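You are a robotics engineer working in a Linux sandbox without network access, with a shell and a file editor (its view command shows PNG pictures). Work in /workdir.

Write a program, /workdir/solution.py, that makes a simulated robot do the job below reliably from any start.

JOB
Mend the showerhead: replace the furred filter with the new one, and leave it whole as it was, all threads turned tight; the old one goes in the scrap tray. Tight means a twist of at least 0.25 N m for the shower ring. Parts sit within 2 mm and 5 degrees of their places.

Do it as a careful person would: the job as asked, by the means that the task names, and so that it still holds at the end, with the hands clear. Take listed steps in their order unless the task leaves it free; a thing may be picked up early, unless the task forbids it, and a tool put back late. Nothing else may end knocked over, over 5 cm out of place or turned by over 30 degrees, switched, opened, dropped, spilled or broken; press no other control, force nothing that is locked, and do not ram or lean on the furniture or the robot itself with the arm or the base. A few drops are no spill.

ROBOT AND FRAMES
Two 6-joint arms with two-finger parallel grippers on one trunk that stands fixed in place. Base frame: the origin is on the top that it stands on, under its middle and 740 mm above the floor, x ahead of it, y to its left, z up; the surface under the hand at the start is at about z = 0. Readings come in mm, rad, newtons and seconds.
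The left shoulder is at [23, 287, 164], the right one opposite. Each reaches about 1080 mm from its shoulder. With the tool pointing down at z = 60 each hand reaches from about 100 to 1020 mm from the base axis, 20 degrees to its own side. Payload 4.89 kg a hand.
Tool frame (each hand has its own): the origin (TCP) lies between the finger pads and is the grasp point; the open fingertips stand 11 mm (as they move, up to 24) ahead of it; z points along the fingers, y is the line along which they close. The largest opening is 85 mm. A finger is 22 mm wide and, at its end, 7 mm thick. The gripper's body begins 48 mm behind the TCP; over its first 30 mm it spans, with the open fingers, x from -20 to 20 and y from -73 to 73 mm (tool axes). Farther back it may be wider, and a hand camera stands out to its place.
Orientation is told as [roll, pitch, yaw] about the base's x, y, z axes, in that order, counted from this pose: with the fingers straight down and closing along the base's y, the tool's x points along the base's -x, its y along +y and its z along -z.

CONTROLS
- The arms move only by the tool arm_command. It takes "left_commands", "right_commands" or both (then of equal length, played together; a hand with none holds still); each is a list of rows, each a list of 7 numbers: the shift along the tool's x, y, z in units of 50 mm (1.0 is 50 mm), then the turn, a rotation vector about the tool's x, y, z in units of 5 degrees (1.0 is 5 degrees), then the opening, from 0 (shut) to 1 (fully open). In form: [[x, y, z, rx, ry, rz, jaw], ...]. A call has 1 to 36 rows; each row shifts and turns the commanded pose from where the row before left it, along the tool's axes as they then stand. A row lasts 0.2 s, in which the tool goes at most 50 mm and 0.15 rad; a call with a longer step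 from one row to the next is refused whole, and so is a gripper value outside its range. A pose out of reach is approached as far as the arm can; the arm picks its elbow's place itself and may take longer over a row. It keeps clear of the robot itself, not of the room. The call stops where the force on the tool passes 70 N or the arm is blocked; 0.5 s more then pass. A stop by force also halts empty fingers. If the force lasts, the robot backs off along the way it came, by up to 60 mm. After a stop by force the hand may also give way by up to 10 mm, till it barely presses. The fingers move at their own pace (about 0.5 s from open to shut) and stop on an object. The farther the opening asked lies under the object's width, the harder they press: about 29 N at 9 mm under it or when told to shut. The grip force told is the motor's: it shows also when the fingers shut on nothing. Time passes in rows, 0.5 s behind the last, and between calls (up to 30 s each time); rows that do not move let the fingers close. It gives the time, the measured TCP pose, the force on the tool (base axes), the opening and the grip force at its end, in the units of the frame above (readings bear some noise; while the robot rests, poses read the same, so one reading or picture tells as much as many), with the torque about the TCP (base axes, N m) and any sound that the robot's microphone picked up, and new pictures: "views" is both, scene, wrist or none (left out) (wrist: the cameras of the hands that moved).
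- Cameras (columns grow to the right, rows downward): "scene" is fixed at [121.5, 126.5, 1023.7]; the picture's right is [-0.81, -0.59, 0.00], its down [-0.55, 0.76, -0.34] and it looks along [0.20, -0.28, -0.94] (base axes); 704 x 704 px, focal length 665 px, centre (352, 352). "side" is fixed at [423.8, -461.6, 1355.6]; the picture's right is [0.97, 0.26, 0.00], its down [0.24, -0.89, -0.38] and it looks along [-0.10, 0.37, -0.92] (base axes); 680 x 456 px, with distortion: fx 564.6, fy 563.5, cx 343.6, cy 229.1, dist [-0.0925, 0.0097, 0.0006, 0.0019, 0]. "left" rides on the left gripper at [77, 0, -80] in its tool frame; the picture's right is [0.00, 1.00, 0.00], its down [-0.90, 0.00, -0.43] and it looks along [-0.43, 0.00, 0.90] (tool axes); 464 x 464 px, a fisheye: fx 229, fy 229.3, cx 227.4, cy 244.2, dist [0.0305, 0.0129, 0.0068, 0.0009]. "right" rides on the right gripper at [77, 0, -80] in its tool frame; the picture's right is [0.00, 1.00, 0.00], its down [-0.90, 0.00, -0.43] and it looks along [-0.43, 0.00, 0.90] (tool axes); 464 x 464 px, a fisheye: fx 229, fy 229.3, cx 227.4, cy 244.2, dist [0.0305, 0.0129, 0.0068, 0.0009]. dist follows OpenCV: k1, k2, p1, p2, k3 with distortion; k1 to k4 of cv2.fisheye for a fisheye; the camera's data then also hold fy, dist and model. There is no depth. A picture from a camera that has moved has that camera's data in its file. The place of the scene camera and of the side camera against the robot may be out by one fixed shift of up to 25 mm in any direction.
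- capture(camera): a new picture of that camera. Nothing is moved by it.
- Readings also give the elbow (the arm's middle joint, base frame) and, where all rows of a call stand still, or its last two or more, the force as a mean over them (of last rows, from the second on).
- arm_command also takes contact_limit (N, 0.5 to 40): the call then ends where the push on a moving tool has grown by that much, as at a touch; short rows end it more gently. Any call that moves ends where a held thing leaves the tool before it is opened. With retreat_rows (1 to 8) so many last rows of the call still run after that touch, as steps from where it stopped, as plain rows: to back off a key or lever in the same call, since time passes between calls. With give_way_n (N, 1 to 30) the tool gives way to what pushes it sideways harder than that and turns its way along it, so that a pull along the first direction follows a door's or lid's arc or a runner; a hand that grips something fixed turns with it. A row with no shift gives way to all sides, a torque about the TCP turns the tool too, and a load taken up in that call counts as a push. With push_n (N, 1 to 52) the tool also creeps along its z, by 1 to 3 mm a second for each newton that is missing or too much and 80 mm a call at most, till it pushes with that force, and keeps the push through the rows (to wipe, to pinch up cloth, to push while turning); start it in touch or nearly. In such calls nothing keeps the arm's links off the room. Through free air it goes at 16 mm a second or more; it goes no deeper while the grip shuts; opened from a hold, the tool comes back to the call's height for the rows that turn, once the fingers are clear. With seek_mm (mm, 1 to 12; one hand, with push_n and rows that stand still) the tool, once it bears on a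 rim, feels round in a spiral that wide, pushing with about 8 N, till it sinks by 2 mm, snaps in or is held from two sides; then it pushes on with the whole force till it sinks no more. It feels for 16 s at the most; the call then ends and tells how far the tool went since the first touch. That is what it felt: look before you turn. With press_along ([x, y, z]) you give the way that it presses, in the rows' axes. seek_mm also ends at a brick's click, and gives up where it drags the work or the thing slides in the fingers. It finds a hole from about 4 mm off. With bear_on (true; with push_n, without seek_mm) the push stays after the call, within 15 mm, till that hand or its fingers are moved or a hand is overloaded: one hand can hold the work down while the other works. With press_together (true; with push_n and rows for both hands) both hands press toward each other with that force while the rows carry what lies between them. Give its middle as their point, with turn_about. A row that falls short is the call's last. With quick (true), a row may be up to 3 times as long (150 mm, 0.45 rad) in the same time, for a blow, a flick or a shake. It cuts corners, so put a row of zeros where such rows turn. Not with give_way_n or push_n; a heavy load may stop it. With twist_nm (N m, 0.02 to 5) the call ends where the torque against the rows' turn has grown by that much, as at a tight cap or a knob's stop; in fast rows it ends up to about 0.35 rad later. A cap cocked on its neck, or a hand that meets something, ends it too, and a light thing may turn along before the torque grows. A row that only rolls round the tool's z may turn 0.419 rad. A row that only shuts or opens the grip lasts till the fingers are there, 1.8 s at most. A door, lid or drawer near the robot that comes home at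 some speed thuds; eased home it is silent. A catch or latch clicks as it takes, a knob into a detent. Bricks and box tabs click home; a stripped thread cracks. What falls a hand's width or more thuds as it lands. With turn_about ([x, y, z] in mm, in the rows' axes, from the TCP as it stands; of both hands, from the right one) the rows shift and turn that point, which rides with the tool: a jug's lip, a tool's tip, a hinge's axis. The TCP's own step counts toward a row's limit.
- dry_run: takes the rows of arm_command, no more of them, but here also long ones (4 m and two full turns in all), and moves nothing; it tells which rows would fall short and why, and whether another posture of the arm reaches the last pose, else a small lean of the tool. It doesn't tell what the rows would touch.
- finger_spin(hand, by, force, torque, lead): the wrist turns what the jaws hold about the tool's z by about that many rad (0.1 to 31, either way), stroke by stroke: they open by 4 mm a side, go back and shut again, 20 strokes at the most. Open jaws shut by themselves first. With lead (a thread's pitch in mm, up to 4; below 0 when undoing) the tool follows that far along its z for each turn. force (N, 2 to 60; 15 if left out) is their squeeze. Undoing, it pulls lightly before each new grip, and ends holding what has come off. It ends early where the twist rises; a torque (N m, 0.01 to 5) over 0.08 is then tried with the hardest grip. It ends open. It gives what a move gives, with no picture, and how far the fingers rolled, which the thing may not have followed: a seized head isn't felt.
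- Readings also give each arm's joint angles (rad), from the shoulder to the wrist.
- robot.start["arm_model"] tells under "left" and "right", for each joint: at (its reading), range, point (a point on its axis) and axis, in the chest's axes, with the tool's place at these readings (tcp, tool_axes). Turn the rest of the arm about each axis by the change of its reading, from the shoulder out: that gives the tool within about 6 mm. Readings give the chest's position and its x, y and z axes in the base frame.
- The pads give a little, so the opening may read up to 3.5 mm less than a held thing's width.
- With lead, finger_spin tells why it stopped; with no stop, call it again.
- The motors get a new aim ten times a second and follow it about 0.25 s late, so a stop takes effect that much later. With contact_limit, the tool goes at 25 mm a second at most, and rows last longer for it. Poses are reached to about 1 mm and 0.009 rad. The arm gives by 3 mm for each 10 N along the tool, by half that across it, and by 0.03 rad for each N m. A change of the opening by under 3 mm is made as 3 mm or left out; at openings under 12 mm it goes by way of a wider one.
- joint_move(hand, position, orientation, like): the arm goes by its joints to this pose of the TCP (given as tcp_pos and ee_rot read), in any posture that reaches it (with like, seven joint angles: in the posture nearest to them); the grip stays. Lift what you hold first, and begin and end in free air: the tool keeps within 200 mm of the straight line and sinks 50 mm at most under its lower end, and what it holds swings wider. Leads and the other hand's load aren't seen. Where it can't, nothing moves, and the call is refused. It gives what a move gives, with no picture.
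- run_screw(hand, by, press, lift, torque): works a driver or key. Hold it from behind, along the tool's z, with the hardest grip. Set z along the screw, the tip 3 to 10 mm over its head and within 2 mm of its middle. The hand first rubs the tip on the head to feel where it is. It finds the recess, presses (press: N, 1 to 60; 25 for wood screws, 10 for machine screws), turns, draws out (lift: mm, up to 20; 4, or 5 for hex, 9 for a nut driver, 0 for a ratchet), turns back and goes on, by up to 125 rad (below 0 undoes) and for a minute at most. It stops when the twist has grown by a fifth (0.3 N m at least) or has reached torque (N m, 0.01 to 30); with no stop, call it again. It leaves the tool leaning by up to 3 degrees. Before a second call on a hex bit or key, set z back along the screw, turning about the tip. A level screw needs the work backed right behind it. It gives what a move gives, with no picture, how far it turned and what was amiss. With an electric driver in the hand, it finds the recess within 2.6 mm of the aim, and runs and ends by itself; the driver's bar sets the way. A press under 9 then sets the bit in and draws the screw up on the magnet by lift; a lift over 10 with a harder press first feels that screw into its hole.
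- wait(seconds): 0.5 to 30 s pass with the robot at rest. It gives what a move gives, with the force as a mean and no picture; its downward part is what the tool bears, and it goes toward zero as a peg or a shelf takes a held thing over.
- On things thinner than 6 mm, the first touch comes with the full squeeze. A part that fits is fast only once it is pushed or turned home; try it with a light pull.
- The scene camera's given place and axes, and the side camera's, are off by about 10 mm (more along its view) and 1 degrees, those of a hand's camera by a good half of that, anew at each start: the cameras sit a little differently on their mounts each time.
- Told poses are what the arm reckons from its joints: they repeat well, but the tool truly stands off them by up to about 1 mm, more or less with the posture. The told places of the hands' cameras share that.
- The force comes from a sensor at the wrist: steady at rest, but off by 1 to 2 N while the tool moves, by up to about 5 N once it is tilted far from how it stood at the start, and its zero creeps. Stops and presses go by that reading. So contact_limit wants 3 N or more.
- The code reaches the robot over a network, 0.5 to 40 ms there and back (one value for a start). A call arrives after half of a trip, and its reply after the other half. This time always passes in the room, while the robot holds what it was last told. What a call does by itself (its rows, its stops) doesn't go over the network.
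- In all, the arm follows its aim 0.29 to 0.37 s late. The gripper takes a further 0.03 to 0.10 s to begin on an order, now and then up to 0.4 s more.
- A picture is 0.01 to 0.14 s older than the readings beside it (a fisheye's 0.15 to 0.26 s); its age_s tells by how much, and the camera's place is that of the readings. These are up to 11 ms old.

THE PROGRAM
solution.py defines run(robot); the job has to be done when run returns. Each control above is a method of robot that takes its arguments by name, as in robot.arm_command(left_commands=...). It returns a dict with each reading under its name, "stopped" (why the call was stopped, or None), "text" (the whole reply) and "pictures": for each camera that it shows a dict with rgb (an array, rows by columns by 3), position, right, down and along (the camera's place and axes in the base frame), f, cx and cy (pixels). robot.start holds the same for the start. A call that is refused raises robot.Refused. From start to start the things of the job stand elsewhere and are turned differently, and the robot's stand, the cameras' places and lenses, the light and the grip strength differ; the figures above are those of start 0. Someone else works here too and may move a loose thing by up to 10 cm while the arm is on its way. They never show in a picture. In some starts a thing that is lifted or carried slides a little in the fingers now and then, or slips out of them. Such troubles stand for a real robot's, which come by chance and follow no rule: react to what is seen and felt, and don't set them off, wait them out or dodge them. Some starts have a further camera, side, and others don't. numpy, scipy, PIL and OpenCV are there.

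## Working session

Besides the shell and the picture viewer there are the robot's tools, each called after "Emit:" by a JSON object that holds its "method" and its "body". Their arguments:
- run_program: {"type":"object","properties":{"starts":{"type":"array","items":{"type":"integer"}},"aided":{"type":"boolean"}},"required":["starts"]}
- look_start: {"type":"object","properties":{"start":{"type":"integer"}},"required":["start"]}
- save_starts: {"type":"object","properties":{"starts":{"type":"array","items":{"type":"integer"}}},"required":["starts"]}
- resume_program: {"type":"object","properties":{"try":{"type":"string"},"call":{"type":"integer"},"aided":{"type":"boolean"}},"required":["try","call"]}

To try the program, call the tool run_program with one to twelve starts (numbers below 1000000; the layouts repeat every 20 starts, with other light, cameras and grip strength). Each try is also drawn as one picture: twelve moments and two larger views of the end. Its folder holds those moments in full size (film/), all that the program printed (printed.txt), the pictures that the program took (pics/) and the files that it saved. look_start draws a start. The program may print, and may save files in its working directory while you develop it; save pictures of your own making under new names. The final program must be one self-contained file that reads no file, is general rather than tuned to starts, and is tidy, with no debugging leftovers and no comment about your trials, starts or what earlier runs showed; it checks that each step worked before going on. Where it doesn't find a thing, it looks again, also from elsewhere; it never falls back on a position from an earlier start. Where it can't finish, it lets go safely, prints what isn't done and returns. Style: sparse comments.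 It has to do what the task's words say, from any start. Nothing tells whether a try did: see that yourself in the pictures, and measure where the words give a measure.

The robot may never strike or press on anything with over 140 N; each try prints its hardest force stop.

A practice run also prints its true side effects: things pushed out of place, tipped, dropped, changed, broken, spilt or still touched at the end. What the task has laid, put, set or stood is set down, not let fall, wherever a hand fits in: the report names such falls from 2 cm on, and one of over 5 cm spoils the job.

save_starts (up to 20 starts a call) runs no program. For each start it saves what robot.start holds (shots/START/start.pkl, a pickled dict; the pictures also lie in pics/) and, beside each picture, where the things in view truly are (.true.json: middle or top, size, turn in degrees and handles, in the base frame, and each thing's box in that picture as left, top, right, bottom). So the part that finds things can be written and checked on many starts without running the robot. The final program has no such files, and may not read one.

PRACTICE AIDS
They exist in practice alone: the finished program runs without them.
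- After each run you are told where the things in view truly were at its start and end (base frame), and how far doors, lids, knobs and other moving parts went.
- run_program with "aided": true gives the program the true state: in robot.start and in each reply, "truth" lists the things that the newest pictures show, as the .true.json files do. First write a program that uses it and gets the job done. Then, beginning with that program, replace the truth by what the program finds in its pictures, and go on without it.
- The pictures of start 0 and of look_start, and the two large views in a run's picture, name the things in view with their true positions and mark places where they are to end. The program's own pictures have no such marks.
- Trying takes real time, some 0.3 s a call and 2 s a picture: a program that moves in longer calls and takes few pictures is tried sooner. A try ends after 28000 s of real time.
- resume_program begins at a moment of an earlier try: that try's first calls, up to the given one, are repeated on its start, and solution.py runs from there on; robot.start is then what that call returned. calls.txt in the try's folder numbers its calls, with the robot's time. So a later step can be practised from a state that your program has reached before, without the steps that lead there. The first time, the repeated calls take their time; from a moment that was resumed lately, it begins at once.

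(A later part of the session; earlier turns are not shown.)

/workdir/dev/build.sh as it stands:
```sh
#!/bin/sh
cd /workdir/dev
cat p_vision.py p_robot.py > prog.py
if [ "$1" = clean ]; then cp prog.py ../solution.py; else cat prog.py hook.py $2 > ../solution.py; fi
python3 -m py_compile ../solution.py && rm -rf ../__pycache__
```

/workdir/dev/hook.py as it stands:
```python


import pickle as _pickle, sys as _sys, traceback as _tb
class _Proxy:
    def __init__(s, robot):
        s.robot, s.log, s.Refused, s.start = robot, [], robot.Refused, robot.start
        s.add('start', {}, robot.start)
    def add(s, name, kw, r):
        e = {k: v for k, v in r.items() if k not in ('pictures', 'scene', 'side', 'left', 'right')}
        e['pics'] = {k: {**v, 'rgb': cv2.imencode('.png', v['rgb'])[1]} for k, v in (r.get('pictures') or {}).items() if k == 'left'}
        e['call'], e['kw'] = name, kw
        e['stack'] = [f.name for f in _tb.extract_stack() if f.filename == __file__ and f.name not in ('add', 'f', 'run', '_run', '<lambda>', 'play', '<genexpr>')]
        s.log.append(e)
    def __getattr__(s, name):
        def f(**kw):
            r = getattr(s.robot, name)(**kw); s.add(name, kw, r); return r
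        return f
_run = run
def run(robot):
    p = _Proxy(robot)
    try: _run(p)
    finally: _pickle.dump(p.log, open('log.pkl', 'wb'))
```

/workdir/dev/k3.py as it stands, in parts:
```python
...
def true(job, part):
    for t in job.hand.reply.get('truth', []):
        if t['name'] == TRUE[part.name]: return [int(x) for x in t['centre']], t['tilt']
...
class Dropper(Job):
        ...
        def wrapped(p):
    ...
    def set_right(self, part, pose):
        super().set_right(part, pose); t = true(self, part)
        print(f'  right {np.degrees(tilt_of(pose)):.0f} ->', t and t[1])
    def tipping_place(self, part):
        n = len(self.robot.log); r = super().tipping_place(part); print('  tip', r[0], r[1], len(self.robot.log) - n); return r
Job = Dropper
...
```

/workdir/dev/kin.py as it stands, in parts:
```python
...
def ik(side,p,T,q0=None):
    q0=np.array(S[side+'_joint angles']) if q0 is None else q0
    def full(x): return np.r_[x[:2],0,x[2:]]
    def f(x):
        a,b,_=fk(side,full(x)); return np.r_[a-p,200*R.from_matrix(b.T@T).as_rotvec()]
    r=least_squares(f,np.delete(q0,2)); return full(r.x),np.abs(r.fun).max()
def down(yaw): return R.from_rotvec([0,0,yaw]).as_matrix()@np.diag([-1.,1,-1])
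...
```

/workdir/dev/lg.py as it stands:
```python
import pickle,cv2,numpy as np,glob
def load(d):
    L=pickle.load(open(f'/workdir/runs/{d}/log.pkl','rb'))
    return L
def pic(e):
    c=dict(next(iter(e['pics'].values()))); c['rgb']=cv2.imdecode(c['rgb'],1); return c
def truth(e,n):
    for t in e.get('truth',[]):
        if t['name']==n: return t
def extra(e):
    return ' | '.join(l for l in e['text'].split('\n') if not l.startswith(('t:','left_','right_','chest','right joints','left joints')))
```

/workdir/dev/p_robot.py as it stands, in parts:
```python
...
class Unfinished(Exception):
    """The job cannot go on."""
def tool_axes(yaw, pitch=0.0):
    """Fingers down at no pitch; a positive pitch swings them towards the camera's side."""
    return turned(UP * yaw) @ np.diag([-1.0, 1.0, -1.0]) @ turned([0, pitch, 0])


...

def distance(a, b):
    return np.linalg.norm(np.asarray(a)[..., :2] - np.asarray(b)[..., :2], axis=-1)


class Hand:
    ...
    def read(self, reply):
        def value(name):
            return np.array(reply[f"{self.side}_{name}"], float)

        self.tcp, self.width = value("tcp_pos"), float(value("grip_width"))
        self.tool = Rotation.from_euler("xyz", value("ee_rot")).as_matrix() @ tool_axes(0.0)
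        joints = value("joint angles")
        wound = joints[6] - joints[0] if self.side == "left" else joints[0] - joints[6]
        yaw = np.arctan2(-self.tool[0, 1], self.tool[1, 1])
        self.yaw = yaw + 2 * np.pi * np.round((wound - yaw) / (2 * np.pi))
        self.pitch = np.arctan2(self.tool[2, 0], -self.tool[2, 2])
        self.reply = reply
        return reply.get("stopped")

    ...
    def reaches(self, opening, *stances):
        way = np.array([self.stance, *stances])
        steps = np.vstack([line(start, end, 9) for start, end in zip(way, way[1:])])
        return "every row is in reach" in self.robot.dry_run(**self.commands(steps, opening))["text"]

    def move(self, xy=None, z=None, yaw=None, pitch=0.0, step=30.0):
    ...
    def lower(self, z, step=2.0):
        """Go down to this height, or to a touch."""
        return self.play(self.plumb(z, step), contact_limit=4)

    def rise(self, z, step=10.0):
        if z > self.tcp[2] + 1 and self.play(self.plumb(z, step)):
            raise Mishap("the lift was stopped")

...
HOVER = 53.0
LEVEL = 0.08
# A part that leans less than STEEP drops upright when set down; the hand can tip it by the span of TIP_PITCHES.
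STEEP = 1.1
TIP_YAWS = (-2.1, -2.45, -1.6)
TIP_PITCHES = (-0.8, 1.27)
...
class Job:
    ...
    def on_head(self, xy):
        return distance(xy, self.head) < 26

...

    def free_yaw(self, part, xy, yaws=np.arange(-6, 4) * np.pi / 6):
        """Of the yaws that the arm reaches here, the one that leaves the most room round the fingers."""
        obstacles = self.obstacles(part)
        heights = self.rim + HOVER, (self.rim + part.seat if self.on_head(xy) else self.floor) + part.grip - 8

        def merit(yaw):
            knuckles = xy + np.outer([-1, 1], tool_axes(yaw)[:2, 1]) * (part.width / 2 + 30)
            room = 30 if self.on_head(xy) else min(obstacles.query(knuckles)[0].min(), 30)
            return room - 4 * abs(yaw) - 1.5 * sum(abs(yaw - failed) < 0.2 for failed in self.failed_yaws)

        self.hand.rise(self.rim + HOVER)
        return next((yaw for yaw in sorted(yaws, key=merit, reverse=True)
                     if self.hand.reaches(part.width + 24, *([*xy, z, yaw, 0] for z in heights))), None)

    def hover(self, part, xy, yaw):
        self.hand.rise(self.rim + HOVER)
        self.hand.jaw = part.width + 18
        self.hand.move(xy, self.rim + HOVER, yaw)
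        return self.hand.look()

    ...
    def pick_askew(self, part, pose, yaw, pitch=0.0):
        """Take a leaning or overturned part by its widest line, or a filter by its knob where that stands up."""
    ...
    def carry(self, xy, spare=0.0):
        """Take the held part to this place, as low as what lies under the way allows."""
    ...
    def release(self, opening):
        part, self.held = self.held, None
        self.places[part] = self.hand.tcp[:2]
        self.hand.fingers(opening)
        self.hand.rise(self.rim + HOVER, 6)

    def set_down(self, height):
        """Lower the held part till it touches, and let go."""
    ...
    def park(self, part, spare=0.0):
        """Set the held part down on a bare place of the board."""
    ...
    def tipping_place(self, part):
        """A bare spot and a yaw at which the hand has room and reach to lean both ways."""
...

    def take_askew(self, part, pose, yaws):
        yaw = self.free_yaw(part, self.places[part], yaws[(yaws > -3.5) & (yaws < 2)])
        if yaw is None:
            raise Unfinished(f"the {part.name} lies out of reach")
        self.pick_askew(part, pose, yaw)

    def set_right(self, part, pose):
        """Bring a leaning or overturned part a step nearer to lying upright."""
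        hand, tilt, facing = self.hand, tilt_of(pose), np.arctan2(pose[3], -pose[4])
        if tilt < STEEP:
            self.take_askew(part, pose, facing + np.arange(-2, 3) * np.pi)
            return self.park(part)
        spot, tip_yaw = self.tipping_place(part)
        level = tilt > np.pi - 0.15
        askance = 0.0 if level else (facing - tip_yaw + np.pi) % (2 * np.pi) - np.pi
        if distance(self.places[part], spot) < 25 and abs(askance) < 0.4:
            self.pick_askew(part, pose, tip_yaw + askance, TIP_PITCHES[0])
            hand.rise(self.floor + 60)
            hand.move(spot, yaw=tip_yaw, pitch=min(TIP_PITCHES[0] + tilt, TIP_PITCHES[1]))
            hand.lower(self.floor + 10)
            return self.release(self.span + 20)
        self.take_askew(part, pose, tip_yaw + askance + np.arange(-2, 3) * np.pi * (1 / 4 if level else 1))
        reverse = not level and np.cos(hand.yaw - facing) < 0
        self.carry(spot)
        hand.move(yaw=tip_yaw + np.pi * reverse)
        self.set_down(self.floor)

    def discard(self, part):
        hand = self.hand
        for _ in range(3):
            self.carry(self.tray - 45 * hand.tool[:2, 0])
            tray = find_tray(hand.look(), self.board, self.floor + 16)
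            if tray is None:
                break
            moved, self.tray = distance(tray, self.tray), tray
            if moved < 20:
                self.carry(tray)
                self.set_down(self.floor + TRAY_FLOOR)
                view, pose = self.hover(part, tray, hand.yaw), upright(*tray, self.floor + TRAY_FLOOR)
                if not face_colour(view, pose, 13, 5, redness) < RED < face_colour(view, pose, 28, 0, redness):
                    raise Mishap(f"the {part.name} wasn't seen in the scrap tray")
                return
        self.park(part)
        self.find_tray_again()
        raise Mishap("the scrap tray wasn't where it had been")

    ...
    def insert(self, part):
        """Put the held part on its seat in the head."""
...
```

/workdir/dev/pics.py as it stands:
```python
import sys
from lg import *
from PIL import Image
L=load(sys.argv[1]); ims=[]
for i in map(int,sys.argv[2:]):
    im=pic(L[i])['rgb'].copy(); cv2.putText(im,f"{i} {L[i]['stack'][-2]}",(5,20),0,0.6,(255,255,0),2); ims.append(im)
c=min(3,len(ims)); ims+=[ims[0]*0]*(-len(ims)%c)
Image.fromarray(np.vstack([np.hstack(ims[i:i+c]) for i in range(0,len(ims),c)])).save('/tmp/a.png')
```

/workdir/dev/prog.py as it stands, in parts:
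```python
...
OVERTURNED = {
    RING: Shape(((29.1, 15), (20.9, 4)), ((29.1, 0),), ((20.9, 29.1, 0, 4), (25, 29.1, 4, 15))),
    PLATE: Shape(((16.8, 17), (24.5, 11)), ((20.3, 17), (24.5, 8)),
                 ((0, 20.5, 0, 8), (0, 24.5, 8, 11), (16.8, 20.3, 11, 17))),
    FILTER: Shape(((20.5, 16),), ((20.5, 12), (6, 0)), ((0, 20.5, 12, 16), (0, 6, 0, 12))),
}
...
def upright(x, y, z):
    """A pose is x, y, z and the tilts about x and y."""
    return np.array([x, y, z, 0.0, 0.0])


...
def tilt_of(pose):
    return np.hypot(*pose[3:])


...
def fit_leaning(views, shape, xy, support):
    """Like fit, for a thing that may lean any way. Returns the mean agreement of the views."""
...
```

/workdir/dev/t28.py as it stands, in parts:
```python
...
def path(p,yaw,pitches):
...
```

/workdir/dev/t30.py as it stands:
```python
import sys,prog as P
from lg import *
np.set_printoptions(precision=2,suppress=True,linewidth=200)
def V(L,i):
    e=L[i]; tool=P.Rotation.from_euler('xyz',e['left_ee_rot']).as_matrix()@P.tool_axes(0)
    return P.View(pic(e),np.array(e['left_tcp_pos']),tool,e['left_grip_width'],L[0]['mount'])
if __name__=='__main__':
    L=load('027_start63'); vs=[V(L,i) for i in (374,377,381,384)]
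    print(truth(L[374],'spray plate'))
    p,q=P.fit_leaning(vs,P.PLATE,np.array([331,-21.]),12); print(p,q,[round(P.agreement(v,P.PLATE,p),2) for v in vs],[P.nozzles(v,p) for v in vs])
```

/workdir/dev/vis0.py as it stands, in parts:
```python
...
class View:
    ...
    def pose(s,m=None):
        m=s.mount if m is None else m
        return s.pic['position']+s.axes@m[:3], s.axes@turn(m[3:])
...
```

Emit:
{"method": "run_program", "body": {"starts": [108,63,65,66,69,73], "aided": true}}

```text
start 108: the program ran to its end; ended at 982 s after 449 calls; force stops 0; side effects: none; picture: runs/028_start108/film.png
truly, at the start (base frame, mm): filter middle [182.0, -72.0, 21.0], turned -57.0 degrees; spray plate middle [250.0, -80.0, 55.0], turned -90.0 degrees; shower ring middle [250.0, -80.0, 50.0], turned -90.0 degrees; scrap top [330.0, 190.0, 16.0], turned -90.0 degrees; showerhead leaflet middle [596.0, -129.0, 133.0], turned -89.0 degrees; scrap tray middle [330.0, 190.0, 23.0], turned -90.0 degrees
truly, at the end (base frame, mm): filter middle [250.0, -80.0, 43.0], turned 15.0 degrees; spray plate middle [250.0, -80.0, 55.0], turned -76.0 degrees; shower ring middle [250.0, -80.0, 50.0], turned 2.0 degrees; furred filter middle [332.0, 190.0, 25.0], turned -90.0 degrees; scrap top [330.0, 190.0, 16.0], turned -90.0 degrees; showerhead middle [250.0, -4.0, 32.0], turned -90.0 degrees; blue work board middle [300.0, -50.0, 16.0], turned -90.0 degrees; scrap tray middle [330.0, 190.0, 23.0], turned -90.0 degrees; showerhead leaflet middle [596.0, -129.0, 133.0], turned -89.0 degrees
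DROP spray az-78 o34 (67, 21, 180)
Trying again: x.
  tip [400. -75.] -1.6 1
  right 180 -> 180
  tip [400. -75.] -1.6 1
  right 180 -> 0
DROP new az167 o34 (84, 22, 140)
Trying again: x.
  tip [ 400. -200.] -2.1 18
  right 141 -> 140
  tip [ 400. -200.] -2.1 18
  right 140 -> 0
DROP shower az-66 o32 (43, 39, 54)
Trying again: x.
  right 54 -> 0
The showerhead is mended.

start 63: the program ran to its end; ended at 989 s after 391 calls; force stops 0; side effects: none; picture: runs/028_start63/film.png
truly, at the start (base frame, mm): filter middle [209.0, -208.0, 21.0], turned -89.0 degrees; spray plate middle [300.0, -80.0, 55.0], turned -90.0 degrees; shower ring middle [300.0, -80.0, 50.0], turned -90.0 degrees; scrap top [380.0, 190.0, 16.0], turned -90.0 degrees; showerhead leaflet middle [629.0, -25.0, 133.0], turned -89.0 degrees; scrap tray middle [380.0, 190.0, 23.0], turned -90.0 degrees; blue work board middle [350.0, -50.0, 16.0], turned -90.0 degrees; showerhead middle [300.0, -4.0, 32.0], turned -90.0 degrees
truly, at the end (base frame, mm): spray plate middle [299.0, -80.0, 55.0], turned -97.0 degrees; shower ring middle [299.0, -80.0, 50.0], turned -90.0 degrees; furred filter middle [381.0, 189.0, 25.0], turned -90.0 degrees; scrap top [380.0, 190.0, 16.0], turned -90.0 degrees; showerhead middle [299.0, -3.0, 32.0], turned -90.0 degrees; blue work board middle [350.0, -50.0, 16.0], turned -90.0 degrees; scrap tray middle [380.0, 190.0, 23.0], turned -90.0 degrees; showerhead leaflet middle [629.0, -25.0, 133.0], turned -89.0 degrees
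DROP spray az-75 o25 (15, 61, 0)
Trying again: x.
DROP spray az39 o42 (51, 21, 0)
Trying again: x.
Trying again: the fingers met something on their way to the spray plate.
DROP shower az-64 o28 (78, 20, 180)
Trying again: x.
  tip [450. -75.] -1.6 1
  right 179 -> 180
  tip [450. -75.] -1.6 1
  right 179 -> 0
The showerhead is mended.

start 65: the program ran to its end; ended at 1276 s after 547 calls; force stops 0; side effects: none; picture: runs/028_start65/film.png
truly, at the start (base frame, mm): filter middle [205.0, -185.0, 21.0], turned -36.0 degrees; spray plate middle [300.0, -80.0, 55.0], turned -90.0 degrees; shower ring middle [300.0, -80.0, 50.0], turned -90.0 degrees; scrap top [380.0, 190.0, 16.0], turned -90.0 degrees; showerhead leaflet middle [636.0, -8.0, 133.0], turned -92.0 degrees; scrap tray middle [380.0, 190.0, 23.0], turned -90.0 degrees
truly, at the end (base frame, mm): filter middle [299.0, -80.0, 43.0], turned -18.0 degrees; spray plate middle [299.0, -80.0, 55.0], turned -90.0 degrees; shower ring middle [299.0, -80.0, 50.0], turned 29.0 degrees; furred filter middle [382.0, 190.0, 25.0], turned -90.0 degrees; scrap top [380.0, 190.0, 16.0], turned -90.0 degrees; showerhead middle [300.0, -3.0, 32.0], turned -90.0 degrees; blue work board middle [350.0, -50.0, 16.0], turned -90.0 degrees; scrap tray middle [380.0, 190.0, 23.0], turned -90.0 degrees; showerhead leaflet middle [636.0, -8.0, 133.0], turned -92.0 degrees
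DROP shower az-81 o33 (93, 20, 180)
Trying again: x.
  tip [450. -75.] -1.6 1
  right 180 -> 180
  tip [450. -75.] -1.6 1
  right 179 -> 0
DROP new az-145 o25 (69, 22, 140)
Trying again: x.
  tip [ 450. -200.] -2.1 26
  right 141 -> 140
  tip [ 450. -200.] -2.1 26
  right 140 -> 0
DROP shower az-68 o26 (89, 20, 180)
Trying again: x.
  tip [450. -75.] -1.6 1
Trying again: the shower ring wasn't caught.
  tip [450. -75.] -1.6 1
  right 180 -> 180
  tip [450. -75.] -1.6 1
  right 178 -> 0
The showerhead is mended.

start 66: the program ran to its end; ended at 888 s after 430 calls; force stops 0; side effects: none; picture: runs/028_start66/film.png
truly, at the start (base frame, mm): filter middle [280.0, -184.0, 21.0], turned -56.0 degrees; spray plate middle [300.0, -80.0, 55.0], turned -90.0 degrees; shower ring middle [300.0, -80.0, 50.0], turned -90.0 degrees; scrap top [380.0, 190.0, 16.0], turned -90.0 degrees; showerhead leaflet middle [645.0, -7.0, 133.0], turned -90.0 degrees; scrap tray middle [380.0, 190.0, 23.0], turned -90.0 degrees; showerhead middle [300.0, -4.0, 32.0], turned -90.0 degrees; blue work board middle [350.0, -50.0, 16.0], turned -90.0 degrees; letter flap of flat 7 middle [262.0, -646.0, 300.0], turned to -0.0 degrees (shut 0.0, open 80.0); letter box door of flat 5 middle [262.0, -646.0, 392.0], turned to 0.0 degrees (shut 0.0, open 88.0); letter box door of flat 7 middle [262.0, -646.0, 267.0], turned to 0.0 degrees (shut 0.0, open 88.0); letter flap of flat 5 middle [262.0, -646.0, 425.0], turned to -0.0 degrees (shut 0.0, open 80.0)
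truly, at the end (base frame, mm): filter middle [300.0, -80.0, 43.0], turned -55.0 degrees; spray plate middle [299.0, -79.0, 55.0], turned 96.0 degrees; shower ring middle [299.0, -80.0, 50.0], turned -33.0 degrees; furred filter middle [381.0, 191.0, 25.0], turned -90.0 degrees; scrap top [380.0, 190.0, 16.0], turned -90.0 degrees; showerhead middle [299.0, -3.0, 32.0], turned -90.0 degrees; blue work board middle [350.0, -50.0, 16.0], turned -90.0 degrees; scrap tray middle [380.0, 190.0, 23.0], turned -90.0 degrees; showerhead leaflet middle [645.0, -7.0, 133.0], turned -90.0 degrees
truly, parts that move: letter flap of flat 7 turns from 0 (shut) to 80 (open) degrees: -0 at the start, -0 to -0 on the way, -0 at the end; letter box door of flat 5 turns from 0 (shut) to 88 (open) degrees: 0 at the start, 0 to 0 on the way, 0 at the end; letter box door of flat 7 turns from 0 (shut) to 88 (open) degrees: 0 at the start, 0 to 0 on the way, 0 at the end; letter flap of flat 5 turns from 0 (shut) to 80 (open) degrees: -0 at the start, -0 to -0 on the way, -0 at the end
DROP spray az-10 o31 (80, 21, 180)
Trying again: x.
  tip [ 425. -250.] -2.45 26
  right 180 -> 180
  tip [ 425. -250.] -2.45 26
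  right 180 -> 0
DROP spray az-65 o43 (52, 27, 19)
Trying again: x.
  right 20 -> 0
DROP shower az-43 o37 (86, 20, 180)
Trying again: x.
  tip [450. -75.] -1.6 1
  right 179 -> 180
  tip [450. -75.] -1.6 1
  right 179 -> 0
The showerhead is mended.

start 69: the program ran to its end; ended at 1163 s after 481 calls; force stops 0; side effects: none; picture: runs/028_start69/film.png
truly, at the start (base frame, mm): filter middle [218.0, -96.0, 21.0], turned 123.0 degrees; spray plate middle [300.0, -30.0, 55.0], turned -90.0 degrees; shower ring middle [300.0, -30.0, 50.0], turned -90.0 degrees; scrap top [380.0, 240.0, 16.0], turned -90.0 degrees; scrap tray middle [380.0, 240.0, 23.0], turned -90.0 degrees; showerhead leaflet middle [636.0, 25.0, 133.0], turned -89.0 degrees; letter box door of flat 7 middle [262.0, -596.0, 267.0], turned to 0.0 degrees (shut 0.0, open 88.0); letter flap of flat 7 middle [262.0, -596.0, 300.0], turned to -0.0 degrees (shut 0.0, open 80.0); blue work board middle [350.0, 0.0, 16.0], turned -90.0 degrees; showerhead middle [300.0, 46.0, 32.0], turned -90.0 degrees
truly, at the end (base frame, mm): filter middle [299.0, -30.0, 43.0], turned 123.0 degrees; spray plate middle [299.0, -30.0, 55.0], turned -104.0 degrees; shower ring middle [299.0, -30.0, 50.0], turned -29.0 degrees; furred filter middle [381.0, 241.0, 25.0], turned -90.0 degrees; scrap top [380.0, 240.0, 16.0], turned -90.0 degrees; showerhead middle [299.0, 47.0, 32.0], turned -90.0 degrees; blue work board middle [350.0, 0.0, 16.0], turned -90.0 degrees; scrap tray middle [380.0, 240.0, 23.0], turned -90.0 degrees; showerhead leaflet middle [636.0, 25.0, 133.0], turned -89.0 degrees
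truly, parts that move: letter box door of flat 7 turns from 0 (shut) to 88 (open) degrees: 0 at the start, 0 to 0 on the way, 0 at the end; letter flap of flat 7 turns from 0 (shut) to 80 (open) degrees: -0 at the start, -0 to -0 on the way, -0 at the end; letter box door of flat 5 turns from 0 (shut) to 88 (open) degrees: 0 at the start, 0 to 0 on the way, 0 at the end
DROP spray az-62 o24 (13, 61, 0)
Trying again: x.
DROP spray az8 o30 (78, 21, 180)
Trying again: x.
  tip [ 400. -225.] -2.45 18
  right 180 -> 180
  tip [ 400. -225.] -2.45 18
  right 180 -> 0
DROP shower az-27 o35 (86, 20, 180)
Trying again: x.
  tip [450. -25.] -1.6 1
  right 180 -> 180
  tip [450. -25.] -1.6 1
  right 179 -> 0
The showerhead is mended.

start 73: the program ran to its end; ended at 1099 s after 521 calls; force stops 0; side effects: none; picture: runs/028_start73/film.png
truly, at the start (base frame, mm): filter middle [225.0, -128.0, 21.0], turned -13.0 degrees; spray plate middle [300.0, -80.0, 55.0], turned -90.0 degrees; shower ring middle [300.0, -80.0, 50.0], turned -90.0 degrees; scrap top [380.0, 190.0, 16.0], turned -90.0 degrees; showerhead leaflet middle [642.0, -64.0, 133.0], turned -92.0 degrees; scrap tray middle [380.0, 190.0, 23.0], turned -90.0 degrees; blue work board middle [350.0, -50.0, 16.0], turned -90.0 degrees; showerhead middle [300.0, -4.0, 32.0], turned -90.0 degrees
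truly, at the end (base frame, mm): filter middle [300.0, -80.0, 43.0], turned -64.0 degrees; spray plate middle [300.0, -80.0, 55.0], turned -90.0 degrees; shower ring middle [300.0, -80.0, 50.0], turned 20.0 degrees; furred filter middle [380.0, 190.0, 25.0], turned -89.0 degrees; scrap top [380.0, 190.0, 16.0], turned -90.0 degrees; showerhead middle [300.0, -3.0, 32.0], turned -90.0 degrees; blue work board middle [350.0, -50.0, 16.0], turned -90.0 degrees; scrap tray middle [380.0, 190.0, 23.0], turned -90.0 degrees; showerhead leaflet middle [642.0, -64.0, 133.0], turned -92.0 degrees
DROP furred az66 o27 (17, 61, 0)
Trying again: x.
Trying again: the fingers met something on their way to the furred filter.
DROP new az-130 o37 (95, 22, 140)
Trying again: x.
  tip [ 450. -175.] -2.1 34
  right 147 -> 140
  tip [ 450. -175.] -2.1 34
  right 147 -> 0
DROP shower az-71 o37 (86, 20, 180)
Trying again: x.
  tip [450. -75.] -1.6 1
Trying again: stopped in row 6 (left hand): the held thing left the tool; the commanded pose is now the measured one.
  tip [450. -75.] -1.6 1
  right 180 -> 180
  tip [450. -75.] -1.6 1
  right 179 -> 0
The showerhead is mended.
```

```bash
cd /workdir/dev; cp prog.py v6.py; cp p_robot.py p_robot_v6.py; cp p_vision.py p_vision_v6.py; python3 - <<'E'
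import glob,json
for i in range(20):
    f=glob.glob(f'/workdir/shots/{i}/pics/*scene*.true.json')
    if f:
        d=json.load(open(f[0])); d=d if isinstance(d,list) else d.get('things',d)
        print(i,[[int(x) for x in t['centre'][:2]] for t in d if t['name'] in('shower ring','filter')],end=' | ')
E
```

```text
0 [[233, -166], [300, -80]] | 1 [[221, -98], [300, -80]] | 2 [[234, -257], [300, -80]] | 3 [[209, -208], [300, -80]] | 4 [[157, 24], [250, 20]] | 5 [[205, -185], [300, -80]] | 6 [[280, -184], [300, -80]] | 7 [[225, -40], [300, -80]] | 8 [[182, -72], [250, -80]] | 9 [[218, -96], [300, -30]] | 10 [[273, -189], [300, -80]] | 11 [[196, -251], [300, -80]] | 12 [[85, -137], [200, -30]] | 13 [[225, -128], [300, -80]] | 14 [[196, -265], [300, -80]] | 15 [[253, -167], [300, -80]] | 16 [[269, -172], [300, -80]] | 17 [[199, -159], [300, -80]] | 18 [[197, -38], [300, -30]] | 19 [[207, -173], [300, -80]] | 
```

Emit:
{"method": "run_program", "body": {"starts": [144,132,138,147,154,150], "aided": true}}

```text
start 144: the program ran to its end; ended at 1442 s after 588 calls; force stops 0; side effects: none; picture: runs/029_start144/film.png
truly, at the start (base frame, mm): filter middle [157.0, 24.0, 21.0], turned 12.0 degrees; spray plate middle [250.0, 20.0, 55.0], turned -90.0 degrees; shower ring middle [250.0, 20.0, 50.0], turned -90.0 degrees; scrap top [330.0, 290.0, 16.0], turned -90.0 degrees; showerhead leaflet middle [591.0, 55.0, 133.0], turned -92.0 degrees; scrap tray middle [330.0, 290.0, 23.0], turned -90.0 degrees; blue work board middle [300.0, 50.0, 16.0], turned -90.0 degrees; showerhead middle [250.0, 96.0, 32.0], turned -90.0 degrees
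truly, at the end (base frame, mm): filter middle [250.0, 20.0, 43.0], turned -130.0 degrees; spray plate middle [286.0, -16.0, 24.0], turned -77.0 degrees; shower ring middle [284.0, -93.0, 20.0], turned 9.0 degrees; furred filter middle [330.0, 291.0, 25.0], turned -61.0 degrees; scrap top [330.0, 290.0, 16.0], turned -90.0 degrees; showerhead middle [250.0, 97.0, 32.0], turned -90.0 degrees; blue work board middle [300.0, 50.0, 16.0], turned -90.0 degrees; showerhead leaflet middle [591.0, 55.0, 133.0], turned -92.0 degrees; scrap tray middle [330.0, 290.0, 23.0], turned -90.0 degrees
DROP furred az70 o34 (56, 22, 140)
Trying again: x.
  tip [ 350. -175.] -2.45 1
  right 141 -> 140
  tip [ 350. -175.] -2.45 1
  right 147 -> 0
DROP new az192 o25 (51, 22, 140)
Trying again: x.
  tip [ 350. -175.] -2.45 1
  right 147 -> 140
  tip [ 350. -175.] -2.45 1
  right 146 -> 0
DROP spray az-35 o33 (51, 24, 8)
Trying again: x.
Trying again: the fingers met something on their way to the spray plate.
Trying again: the fingers met something on their way to the spray plate.
Trying again: the fingers met something on their way to the spray plate.
Trying again: the fingers met something on their way to the spray plate.
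Trying again: the fingers met something on their way to the spray plate.
Trying again: the fingers met something on their way to the spray plate.
Trying again: the fingers met something on their way to the spray plate.
Trying again: the fingers met something on their way to the spray plate.
Trying again: the fingers met something on their way to the spray plate.
Trying again: the fingers met something on their way to the spray plate.
Trying again: the fingers met something on their way to the spray plate.
Stopped: the spray plate couldn't be handled. Not done: fit the spray plate, screw the ring on tight, slide the head back to its place.

start 132: the program ran to its end; ended at 1285 s after 570 calls; force stops 0; side effects: none; picture: runs/029_start132/film.png
truly, at the start (base frame, mm): filter middle [85.0, -137.0, 19.0], turned -96.0 degrees; spray plate middle [200.0, -30.0, 55.0], turned -90.0 degrees; shower ring middle [200.0, -30.0, 50.0], turned -90.0 degrees; scrap top [280.0, 240.0, 16.0], turned -90.0 degrees; showerhead leaflet middle [541.0, -12.0, 133.0], turned -91.0 degrees; scrap tray middle [280.0, 240.0, 23.0], turned -90.0 degrees
truly, at the end (base frame, mm): filter middle [201.0, -30.0, 43.0], turned -109.0 degrees; spray plate middle [244.0, -11.0, 31.0], turned -87.0 degrees; shower ring middle [273.0, -116.0, 20.0], turned -1.0 degrees; furred filter middle [281.0, 240.0, 25.0], turned -85.0 degrees; scrap top [280.0, 240.0, 16.0], turned -90.0 degrees; showerhead middle [200.0, 47.0, 32.0], turned -90.0 degrees; blue work board middle [250.0, 0.0, 16.0], turned -90.0 degrees; showerhead leaflet middle [541.0, -12.0, 133.0], turned -91.0 degrees; scrap tray middle [280.0, 240.0, 23.0], turned -90.0 degrees
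  right 41 -> 0
DROP new az-91 o21 (61, 22, 140)
Trying again: x.
  tip [ 350. -175.] -2.1 29
  right 140 -> 140
  tip [ 350. -175.] -2.1 29
  right 140 -> 0
DROP spray az24 o31 (47, 31, 35)
Trying again: x.
Trying again: the fingers met something on their way to the spray plate.
Trying again: the fingers met something on their way to the spray plate.
Trying again: the fingers met something on their way to the spray plate.
Trying again: the fingers met something on their way to the spray plate.
Trying again: the fingers met something on their way to the spray plate.
Trying again: the fingers met something on their way to the spray plate.
Trying again: the fingers met something on their way to the spray plate.
Trying again: the fingers met something on their way to the spray plate.
Trying again: the fingers met something on their way to the spray plate.
Trying again: the fingers met something on their way to the spray plate.
Trying again: the fingers met something on their way to the spray plate.
Stopped: the spray plate couldn't be handled. Not done: fit the spray plate, screw the ring on tight, slide the head back to its place.

start 138: the program ran to its end; ended at 1133 s after 483 calls; force stops 0; side effects: none; picture: runs/029_start138/film.png
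truly, at the start (base frame, mm): filter middle [197.0, -38.0, 21.0], turned -47.0 degrees; spray plate middle [300.0, -30.0, 55.0], turned -90.0 degrees; shower ring middle [300.0, -30.0, 50.0], turned -90.0 degrees; scrap top [380.0, 240.0, 16.0], turned -90.0 degrees; showerhead leaflet middle [637.0, -22.0, 133.0], turned -89.0 degrees; scrap tray middle [380.0, 240.0, 23.0], turned -90.0 degrees; blue work board middle [350.0, 0.0, 16.0], turned -90.0 degrees; showerhead middle [300.0, 46.0, 32.0], turned -90.0 degrees
truly, at the end (base frame, mm): filter middle [300.0, -30.0, 43.0], turned -47.0 degrees; spray plate middle [299.0, -29.0, 55.0], turned 147.0 degrees; shower ring middle [299.0, -30.0, 50.0], turned 24.0 degrees; furred filter middle [382.0, 240.0, 25.0], turned 149.0 degrees; scrap top [380.0, 240.0, 16.0], turned -90.0 degrees; showerhead middle [299.0, 47.0, 32.0], turned -90.0 degrees; blue work board middle [350.0, 0.0, 16.0], turned -90.0 degrees; scrap tray middle [380.0, 240.0, 23.0], turned -90.0 degrees; showerhead leaflet middle [637.0, -22.0, 133.0], turned -89.0 degrees
DROP furred az86 o41 (64, 22, 140)
Trying again: x.
  tip [ 400. -225.] -2.45 14
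  right 141 -> 140
  tip [ 400. -225.] -2.45 14
  right 141 -> 0
DROP spray az14 o36 (77, 21, 180)
Trying again: x.
  tip [450.   0.] -1.6 5
  right 180 -> 180
  tip [450.   0.] -1.6 5
  right 180 -> 0
DROP shower az-76 o38 (43, 40, 53)
Trying again: x.
  right 54 -> 0
The showerhead is mended.

start 147: the program ran to its end; ended at 788 s after 358 calls; force stops 0; side effects: none; picture: runs/029_start147/film.png
truly, at the start (base frame, mm): filter middle [225.0, -40.0, 21.0], turned 161.0 degrees; spray plate middle [300.0, -80.0, 55.0], turned -90.0 degrees; shower ring middle [300.0, -80.0, 50.0], turned -90.0 degrees; scrap top [380.0, 190.0, 16.0], turned -90.0 degrees; showerhead leaflet middle [631.0, 4.0, 133.0], turned -92.0 degrees; scrap tray middle [380.0, 190.0, 23.0], turned -90.0 degrees; blue work board middle [350.0, -50.0, 16.0], turned -90.0 degrees; showerhead middle [300.0, -4.0, 32.0], turned -90.0 degrees
truly, at the end (base frame, mm): filter middle [300.0, -79.0, 43.0], turned 166.0 degrees; spray plate middle [300.0, -79.0, 55.0], turned -141.0 degrees; shower ring middle [300.0, -80.0, 50.0], turned 21.0 degrees; furred filter middle [380.0, 189.0, 25.0], turned -89.0 degrees; scrap top [380.0, 190.0, 16.0], turned -90.0 degrees; showerhead middle [300.0, -3.0, 32.0], turned -90.0 degrees; blue work board middle [350.0, -50.0, 16.0], turned -90.0 degrees; scrap tray middle [380.0, 190.0, 23.0], turned -90.0 degrees; showerhead leaflet middle [631.0, 4.0, 133.0], turned -92.0 degrees
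DROP spray az-8 o27 (75, 21, 180)
Trying again: x.
  tip [450. -75.] -1.6 1
  right 180 -> 180
  tip [450. -75.] -1.6 1
  right 180 -> 0
DROP spray az32 o35 (43, 33, 53)
Trying again: x.
  right 55 -> 0
DROP shower az-67 o25 (42, 39, 55)
Trying again: x.
  right 55 -> 0
The showerhead is mended.

start 154: the program ran to its end; ended at 1140 s after 799 calls; force stops 0; side effects: none; picture: runs/029_start154/film.png
truly, at the start (base frame, mm): filter middle [196.0, -265.0, 21.0], turned -51.0 degrees; spray plate middle [300.0, -80.0, 55.0], turned -90.0 degrees; shower ring middle [300.0, -80.0, 50.0], turned -90.0 degrees; scrap top [380.0, 190.0, 16.0], turned -90.0 degrees; showerhead leaflet middle [631.0, -36.0, 133.0], turned -91.0 degrees; scrap tray middle [380.0, 190.0, 23.0], turned -90.0 degrees; letter box door of flat 7 middle [262.0, -646.0, 267.0], turned to 0.0 degrees (shut 0.0, open 88.0); blue work board middle [350.0, -50.0, 16.0], turned -90.0 degrees; showerhead middle [300.0, -4.0, 32.0], turned -90.0 degrees
truly, at the end (base frame, mm): filter middle [196.0, -265.0, 21.0], turned -51.0 degrees; spray plate middle [407.0, -35.0, 21.0], turned -90.0 degrees; shower ring middle [329.0, -201.0, 20.0], turned -26.0 degrees; furred filter middle [343.0, -47.0, 22.0], turned 26.0 degrees; scrap top [380.0, 190.0, 16.0], turned -90.0 degrees; showerhead middle [300.0, -3.0, 32.0], turned -90.0 degrees; blue work board middle [350.0, -50.0, 16.0], turned -90.0 degrees; showerhead leaflet middle [631.0, -36.0, 133.0], turned -91.0 degrees; scrap tray middle [380.0, 190.0, 23.0], turned -90.0 degrees
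truly, parts that move: letter box door of flat 7 turns from 0 (shut) to 88 (open) degrees: 0 at the start, 0 to 0 on the way, 0 at the end
DROP shower az-59 o41 (90, 20, 180)
Trying again: x.
  tip [450. -75.] -1.6 1
  right 179 -> 180
  tip [450. -75.] -1.6 1
  right 179 -> 0
DROP furred az35 o39 (53, 22, 140)
Trying again: x.
  tip [ 450. -175.] -2.1 36
Trying again: the fingers met something on their way to the furred filter.
  tip [ 450. -175.] -2.1 36
Trying again: the fingers met something on their way to the furred filter.
  tip [ 450. -175.] -2.1 36
Trying again: the fingers met something on their way to the furred filter.
  tip [ 450. -175.] -2.1 36
Trying again: the fingers met something on their way to the furred filter.
  tip [ 450. -175.] -2.1 36
Trying again: the fingers met something on their way to the furred filter.
  tip [ 450. -175.] -2.1 36
Trying again: the fingers met something on their way to the furred filter.
  tip [ 450. -175.] -2.1 36
Trying again: the fingers met something on their way to the furred filter.
  tip [ 450. -175.] -2.1 36
Trying again: the fingers met something on their way to the furred filter.
  tip [ 450. -175.] -2.1 36
Trying again: the fingers met something on their way to the furred filter.
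  tip [ 450. -175.] -2.1 36
Trying again: the fingers met something on their way to the furred filter.
  tip [ 450. -175.] -2.1 36
Trying again: the fingers met something on their way to the furred filter.
Stopped: the furred filter couldn't be handled. Not done: scrap the furred filter, fit the new filter, fit the spray plate, screw the ring on tight, slide the head back to its place.

start 150: the program ran to its end; ended at 1120 s after 589 calls; force stops 0; side effects: none; picture: runs/029_start150/film.png
truly, at the start (base frame, mm): filter middle [273.0, -189.0, 21.0], turned 142.0 degrees; spray plate middle [300.0, -80.0, 55.0], turned -90.0 degrees; shower ring middle [300.0, -80.0, 50.0], turned -90.0 degrees; scrap top [380.0, 190.0, 16.0], turned -90.0 degrees; showerhead leaflet middle [634.0, -77.0, 133.0], turned -91.0 degrees; scrap tray middle [380.0, 190.0, 23.0], turned -90.0 degrees; blue work board middle [350.0, -50.0, 16.0], turned -90.0 degrees; showerhead middle [300.0, -4.0, 32.0], turned -90.0 degrees
truly, at the end (base frame, mm): filter middle [299.0, -80.0, 43.0], turned 141.0 degrees; spray plate middle [300.0, -79.0, 55.0], turned 170.0 degrees; shower ring middle [299.0, -80.0, 50.0], turned -43.0 degrees; furred filter middle [382.0, 191.0, 25.0], turned -90.0 degrees; scrap top [380.0, 190.0, 16.0], turned -90.0 degrees; showerhead middle [300.0, -3.0, 32.0], turned -91.0 degrees; blue work board middle [350.0, -50.0, 16.0], turned -90.0 degrees; scrap tray middle [380.0, 190.0, 23.0], turned -90.0 degrees; showerhead leaflet middle [634.0, -77.0, 133.0], turned -91.0 degrees
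DROP spray az-75 o25 (85, 21, 180)
Trying again: x.
  tip [ 425. -250.] -2.45 27
  right 180 -> 180
  tip [ 425. -250.] -2.45 27
  right 180 -> 0
DROP spray az42 o42 (68, 21, 180)
Trying again: x.
  tip [ 425. -250.] -2.45 34
  right 180 -> 180
  tip [ 425. -250.] -2.45 34
  right 180 -> 0
DROP shower az-45 o28 (92, 20, 180)
Trying again: x.
  tip [450. -75.] -1.6 1
  right 180 -> 180
  tip [450. -75.] -1.6 1
  right 179 -> 0
The showerhead is mended.
```

```bash
cd /workdir/dev; python3 - <<'E'
s=open('p_robot.py').read()
def rep(a,b):
    global s
    assert s.count(a)==1,(s.count(a),a)
    s=s.replace(a,b)
a=s.index('    def free_yaw'); b=s.index('    def hover')
s=s[:a]+'''    def free_yaw(self, part, xy, yaws=np.arange(-6, 4) * np.pi / 6, costs=0.0):
        """Of the yaws that the arm reaches here, the one that leaves the most room round the fingers."""
        obstacles = self.obstacles(part)
        heights = self.rim + HOVER, (self.rim + part.seat if self.on_head(xy) else self.floor) + part.grip - 8

        def merit(yaw):
            fingers = xy + np.outer([-1, 1], tool_axes(yaw)[:2, 1]) * (part.shape.radius + 18)
            room = 30 if self.on_head(xy) else min(obstacles.query(fingers)[0].min(), 30)
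            return room - 3 * abs(yaw) - 5 * sum(abs(np.sin(yaw - failed)) < 0.15 for failed in self.failed_yaws)

        self.hand.rise(self.rim + HOVER)
        return next((yaws[k] for k in np.argsort(costs - np.array([merit(yaw) for yaw in yaws]))
                     if self.hand.reaches(part.width + 24, *([*xy, z, yaws[k], 0] for z in heights))), None)

'''+s[b:]
a=s.index('    def take_askew'); b=s.index('    def discard')
s=s[:a]+'''    def set_right(self, part, pose):
        """Bring a leaning or overturned part a step nearer to lying upright."""
        hand, xy, tilt = self.hand, self.places[part], tilt_of(pose)
        facing = np.arctan2(pose[3], -pose[4])
        if tilt > STEEP:
            spot, tip_yaw = self.tipping_place(part)
            askance = 0.0 if tilt > np.pi - 0.15 else wrapped(facing - tip_yaw)
            if distance(xy, spot) < 25 and abs(askance) < 0.4:
                self.pick_askew(part, pose, tip_yaw + askance, TIP_PITCHES[0])
                hand.rise(self.floor + 60)
                hand.move(spot, yaw=tip_yaw, pitch=min(TIP_PITCHES[0] + tilt, TIP_PITCHES[1]))
                hand.lower(self.floor + 10)
                return self.release(self.span + 20)
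        yaws = wrapped(facing + np.arange(18) * np.pi / 9, -1.0)
        yaw = self.free_yaw(part, xy, yaws, 60 * np.sin(tilt) * np.sin(yaws - facing) ** 2)
        if yaw is None:
            raise Unfinished(f"the {part.name} lies out of reach")
        self.pick_askew(part, pose, yaw)
        if tilt <= STEEP:
            return self.park(part)
        self.carry(spot)
        hand.move(yaw=wrapped(yaw - askance, -1.0))
        self.set_down(self.floor)

'''+s[b:]
rep('''def distance(a, b):''','''def wrapped(angle, middle=0.0):
    return (angle - middle + np.pi) % (2 * np.pi) + middle - np.pi


def distance(a, b):''')
rep('''        self.yaw = yaw + 2 * np.pi * np.round((wound - yaw) / (2 * np.pi))
''','''        self.yaw = wrapped(yaw, wound)
''')
open('p_robot.py','w').write(s)
E
python3 - <<'E'
import sys; sys.path.insert(0,'/workdir/dev')
from kin import *
for p in ((450,-75),(400,-225),(350,-175),(450,0),(400,-75),(200,-260),(300,-80),(400,150)):
    q,e=ik('left',np.array([*p,50]),down(0)); print(p,'j1',q[0].round(2),'j7',q[6].round(2),'yaw range',(-3.05-q[6]).round(2),(3.05-q[6]).round(2))
E
```

```text
(450, -75) j1 0.69 j7 0.69 yaw range -3.74 2.36
(400, -225) j1 0.9 j7 0.9 yaw range -3.95 2.15
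(350, -175) j1 0.91 j7 0.91 yaw range -3.96 2.14
(450, 0) j1 0.59 j7 0.59 yaw range -3.64 2.46
(400, -75) j1 0.74 j7 0.74 yaw range -3.79 2.31
(200, -260) j1 1.17 j7 1.17 yaw range -4.22 1.88
(300, -80) j1 0.88 j7 0.88 yaw range -3.93 2.17
(400, 150) j1 0.36 j7 0.36 yaw range -3.41 2.69
```

```bash
cd /workdir/dev; python3 - <<'E'
s=open('p_robot.py').read()
s=s.replace('np.pi / 9, -1.0)','np.pi / 9, MIDDLE_YAW)').replace('yaw - askance, -1.0)','yaw - askance, MIDDLE_YAW)')
s=s.replace('LEVEL = 0.08\n','LEVEL = 0.08\nMIDDLE_YAW = -0.8\n')
open('p_robot.py','w').write(s)
s=open('k3.py').read()
s=s.replace('''n = len(self.robot.log); r = super().tipping_place(part); print('  tip', r[0], r[1], len(self.robot.log) - n); return r''','''return super().tipping_place(part)''')
s=s.replace('''print(f'  right {np.degrees(tilt_of(pose)):.0f} ->', t and t[1])''','''print(f'  right {np.degrees(tilt_of(pose)):.0f} ->', t and t[1], end='')''')
open('k3.py','w').write(s)
E
./build.sh dev k3.py
```

```text
(no output)
```

Emit:
{"method": "run_program", "body": {"starts": [144,132,154], "aided": true}}

```text
start 144: the program ran to its end; ended at 943 s after 391 calls; force stops 0; side effects: none; picture: runs/030_start144/film.png
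truly, at the start (base frame, mm): filter middle [157.0, 24.0, 21.0], turned 12.0 degrees; spray plate middle [250.0, 20.0, 55.0], turned -90.0 degrees; shower ring middle [250.0, 20.0, 50.0], turned -90.0 degrees; scrap top [330.0, 290.0, 16.0], turned -90.0 degrees; showerhead leaflet middle [591.0, 55.0, 133.0], turned -92.0 degrees; scrap tray middle [330.0, 290.0, 23.0], turned -90.0 degrees; blue work board middle [300.0, 50.0, 16.0], turned -90.0 degrees; showerhead middle [250.0, 96.0, 32.0], turned -90.0 degrees
truly, at the end (base frame, mm): filter middle [251.0, 19.0, 43.0], turned -29.0 degrees; spray plate middle [251.0, 19.0, 55.0], turned -97.0 degrees; shower ring middle [250.0, 20.0, 50.0], turned 21.0 degrees; furred filter middle [332.0, 291.0, 25.0], turned 71.0 degrees; scrap top [330.0, 290.0, 16.0], turned -90.0 degrees; showerhead middle [250.0, 96.0, 32.0], turned -90.0 degrees; blue work board middle [300.0, 50.0, 16.0], turned -90.0 degrees; scrap tray middle [330.0, 290.0, 23.0], turned -90.0 degrees; showerhead leaflet middle [591.0, 55.0, 133.0], turned -92.0 degrees
DROP furred az70 o34 (78, 22, 140)
Trying again: x.
  right 147 -> 140  right 147 -> 0DROP new az192 o25 (133, 9, 0)
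Trying again: x.
DROP spray az11 o33 (44, 33, 49)
Trying again: x.
  right 49 -> 0The showerhead is mended.

start 132: the program ran to its end; ended at 1249 s after 504 calls; force stops 0; side effects: none; picture: runs/030_start132/film.png
truly, at the start (base frame, mm): filter middle [85.0, -137.0, 19.0], turned -96.0 degrees; spray plate middle [200.0, -30.0, 55.0], turned -90.0 degrees; shower ring middle [200.0, -30.0, 50.0], turned -90.0 degrees; scrap top [280.0, 240.0, 16.0], turned -90.0 degrees; showerhead leaflet middle [541.0, -12.0, 133.0], turned -91.0 degrees; scrap tray middle [280.0, 240.0, 23.0], turned -90.0 degrees
truly, at the end (base frame, mm): filter middle [199.0, -30.0, 43.0], turned 48.0 degrees; spray plate middle [199.0, -30.0, 55.0], turned -87.0 degrees; shower ring middle [233.0, -13.0, 42.0], turned -37.0 degrees; furred filter middle [281.0, 240.0, 25.0], turned -84.0 degrees; scrap top [280.0, 240.0, 16.0], turned -90.0 degrees; showerhead middle [200.0, 46.0, 32.0], turned -90.0 degrees; blue work board middle [250.0, 0.0, 16.0], turned -90.0 degrees; scrap tray middle [280.0, 240.0, 23.0], turned -90.0 degrees; showerhead leaflet middle [541.0, -12.0, 133.0], turned -91.0 degrees
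  right 41 -> 0DROP new az-93 o21 (36, 45, 69)
Trying again: x.
  right 69 -> 0Trying again: the spray plate wasn't caught.
DROP spray az29 o31 (48, 31, 34)
Trying again: x.
  right 34 -> 0DROP shower az-60 o28 (38, 42, 108)
Trying again: x.
Stopped: the shower ring wasn't found. Not done: screw the ring on tight, slide the head back to its place.

start 154: the program ran to its end; ended at 830 s after 345 calls; force stops 0; side effects: none; picture: runs/030_start154/film.png
truly, at the start (base frame, mm): filter middle [196.0, -265.0, 21.0], turned -51.0 degrees; spray plate middle [300.0, -80.0, 55.0], turned -90.0 degrees; shower ring middle [300.0, -80.0, 50.0], turned -90.0 degrees; scrap top [380.0, 190.0, 16.0], turned -90.0 degrees; showerhead leaflet middle [631.0, -36.0, 133.0], turned -91.0 degrees; scrap tray middle [380.0, 190.0, 23.0], turned -90.0 degrees; letter box door of flat 7 middle [262.0, -646.0, 267.0], turned to 0.0 degrees (shut 0.0, open 88.0); blue work board middle [350.0, -50.0, 16.0], turned -90.0 degrees; showerhead middle [300.0, -4.0, 32.0], turned -90.0 degrees
truly, at the end (base frame, mm): filter middle [301.0, -79.0, 43.0], turned -52.0 degrees; spray plate middle [301.0, -80.0, 55.0], turned -92.0 degrees; shower ring middle [301.0, -80.0, 50.0], turned -96.0 degrees; furred filter middle [382.0, 192.0, 25.0], turned -111.0 degrees; scrap top [380.0, 190.0, 16.0], turned -90.0 degrees; showerhead middle [300.0, -3.0, 32.0], turned -90.0 degrees; blue work board middle [350.0, -50.0, 16.0], turned -90.0 degrees; scrap tray middle [380.0, 190.0, 23.0], turned -90.0 degrees; showerhead leaflet middle [631.0, -36.0, 133.0], turned -91.0 degrees
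truly, parts that move: letter box door of flat 7 turns from 0 (shut) to 88 (open) degrees: 0 at the start, 0 to 0 on the way, 0 at the end
DROP shower az-59 o41 (96, 20, 180)
Trying again: x.
  right 180 -> 180  right 179 -> 0DROP furred az35 o39 (97, 31, 40)
Trying again: x.
  right 40 -> 0DROP spray az8 o41 (51, 21, 0)
Trying again: x.
The showerhead is mended.
```

```bash
cd /workdir/dev; cat > t35.py <<'E'
from t30 import *
L=load('030_start132'); k=max(i for i,e in enumerate(L) if 'drop' in e['stack'])
S=[i for i,e in enumerate(L) if i>k and e.get('pics') and 'study' in e['stack']]
G=[]
for i in S:
    if G and P.distance(L[G[-1][0]]['left_tcp_pos'],L[i]['left_tcp_pos'])<3 and len(G[-1])<4: G[-1].append(i)
    else: G.append([i])
print([(g,np.round(L[g[0]]['left_tcp_pos'][:2]).tolist()) for g in G])
g=min(G,key=lambda g:P.distance(L[g[0]]['left_tcp_pos'],[233,-13])); vs=[V(L,i) for i in g]; xy=np.array(L[g[0]]['left_tcp_pos'][:2])
for sh in (P.RING,P.OVERTURNED[P.RING]): print(g,P.fit_leaning(vs,sh,xy,12))
open('/tmp/g','w').write(' '.join(map(str,g[:3])))
E
python3 t35.py; python3 pics.py 030_start132 $(cat /tmp/g)
```

```text
[([352, 355, 358, 361], [239.0, -14.0]), ([367, 370, 373, 376], [199.0, -30.0]), ([384, 387, 390, 393], [174.0, 1.0]), ([399, 402, 405, 408], [237.0, -4.0]), ([414, 417, 420, 423], [199.0, -30.0]), ([432, 435, 438, 441], [238.0, -17.0]), ([447, 450, 453, 456], [199.0, -30.0]), ([462, 465, 468, 471], [169.0, -68.0]), ([479, 482, 485, 488], [234.0, -7.0]), ([494, 497, 500, 503], [198.0, -30.0])]
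[479, 482, 485, 488] (array([223.82,  14.13,  26.19,   0.97,  -0.58]), np.float64(0.4062028849627465))
[479, 482, 485, 488] (array([222.7 , -23.81,  34.34,  -0.71,   0.46]), np.float64(0.3846420380994653))
```

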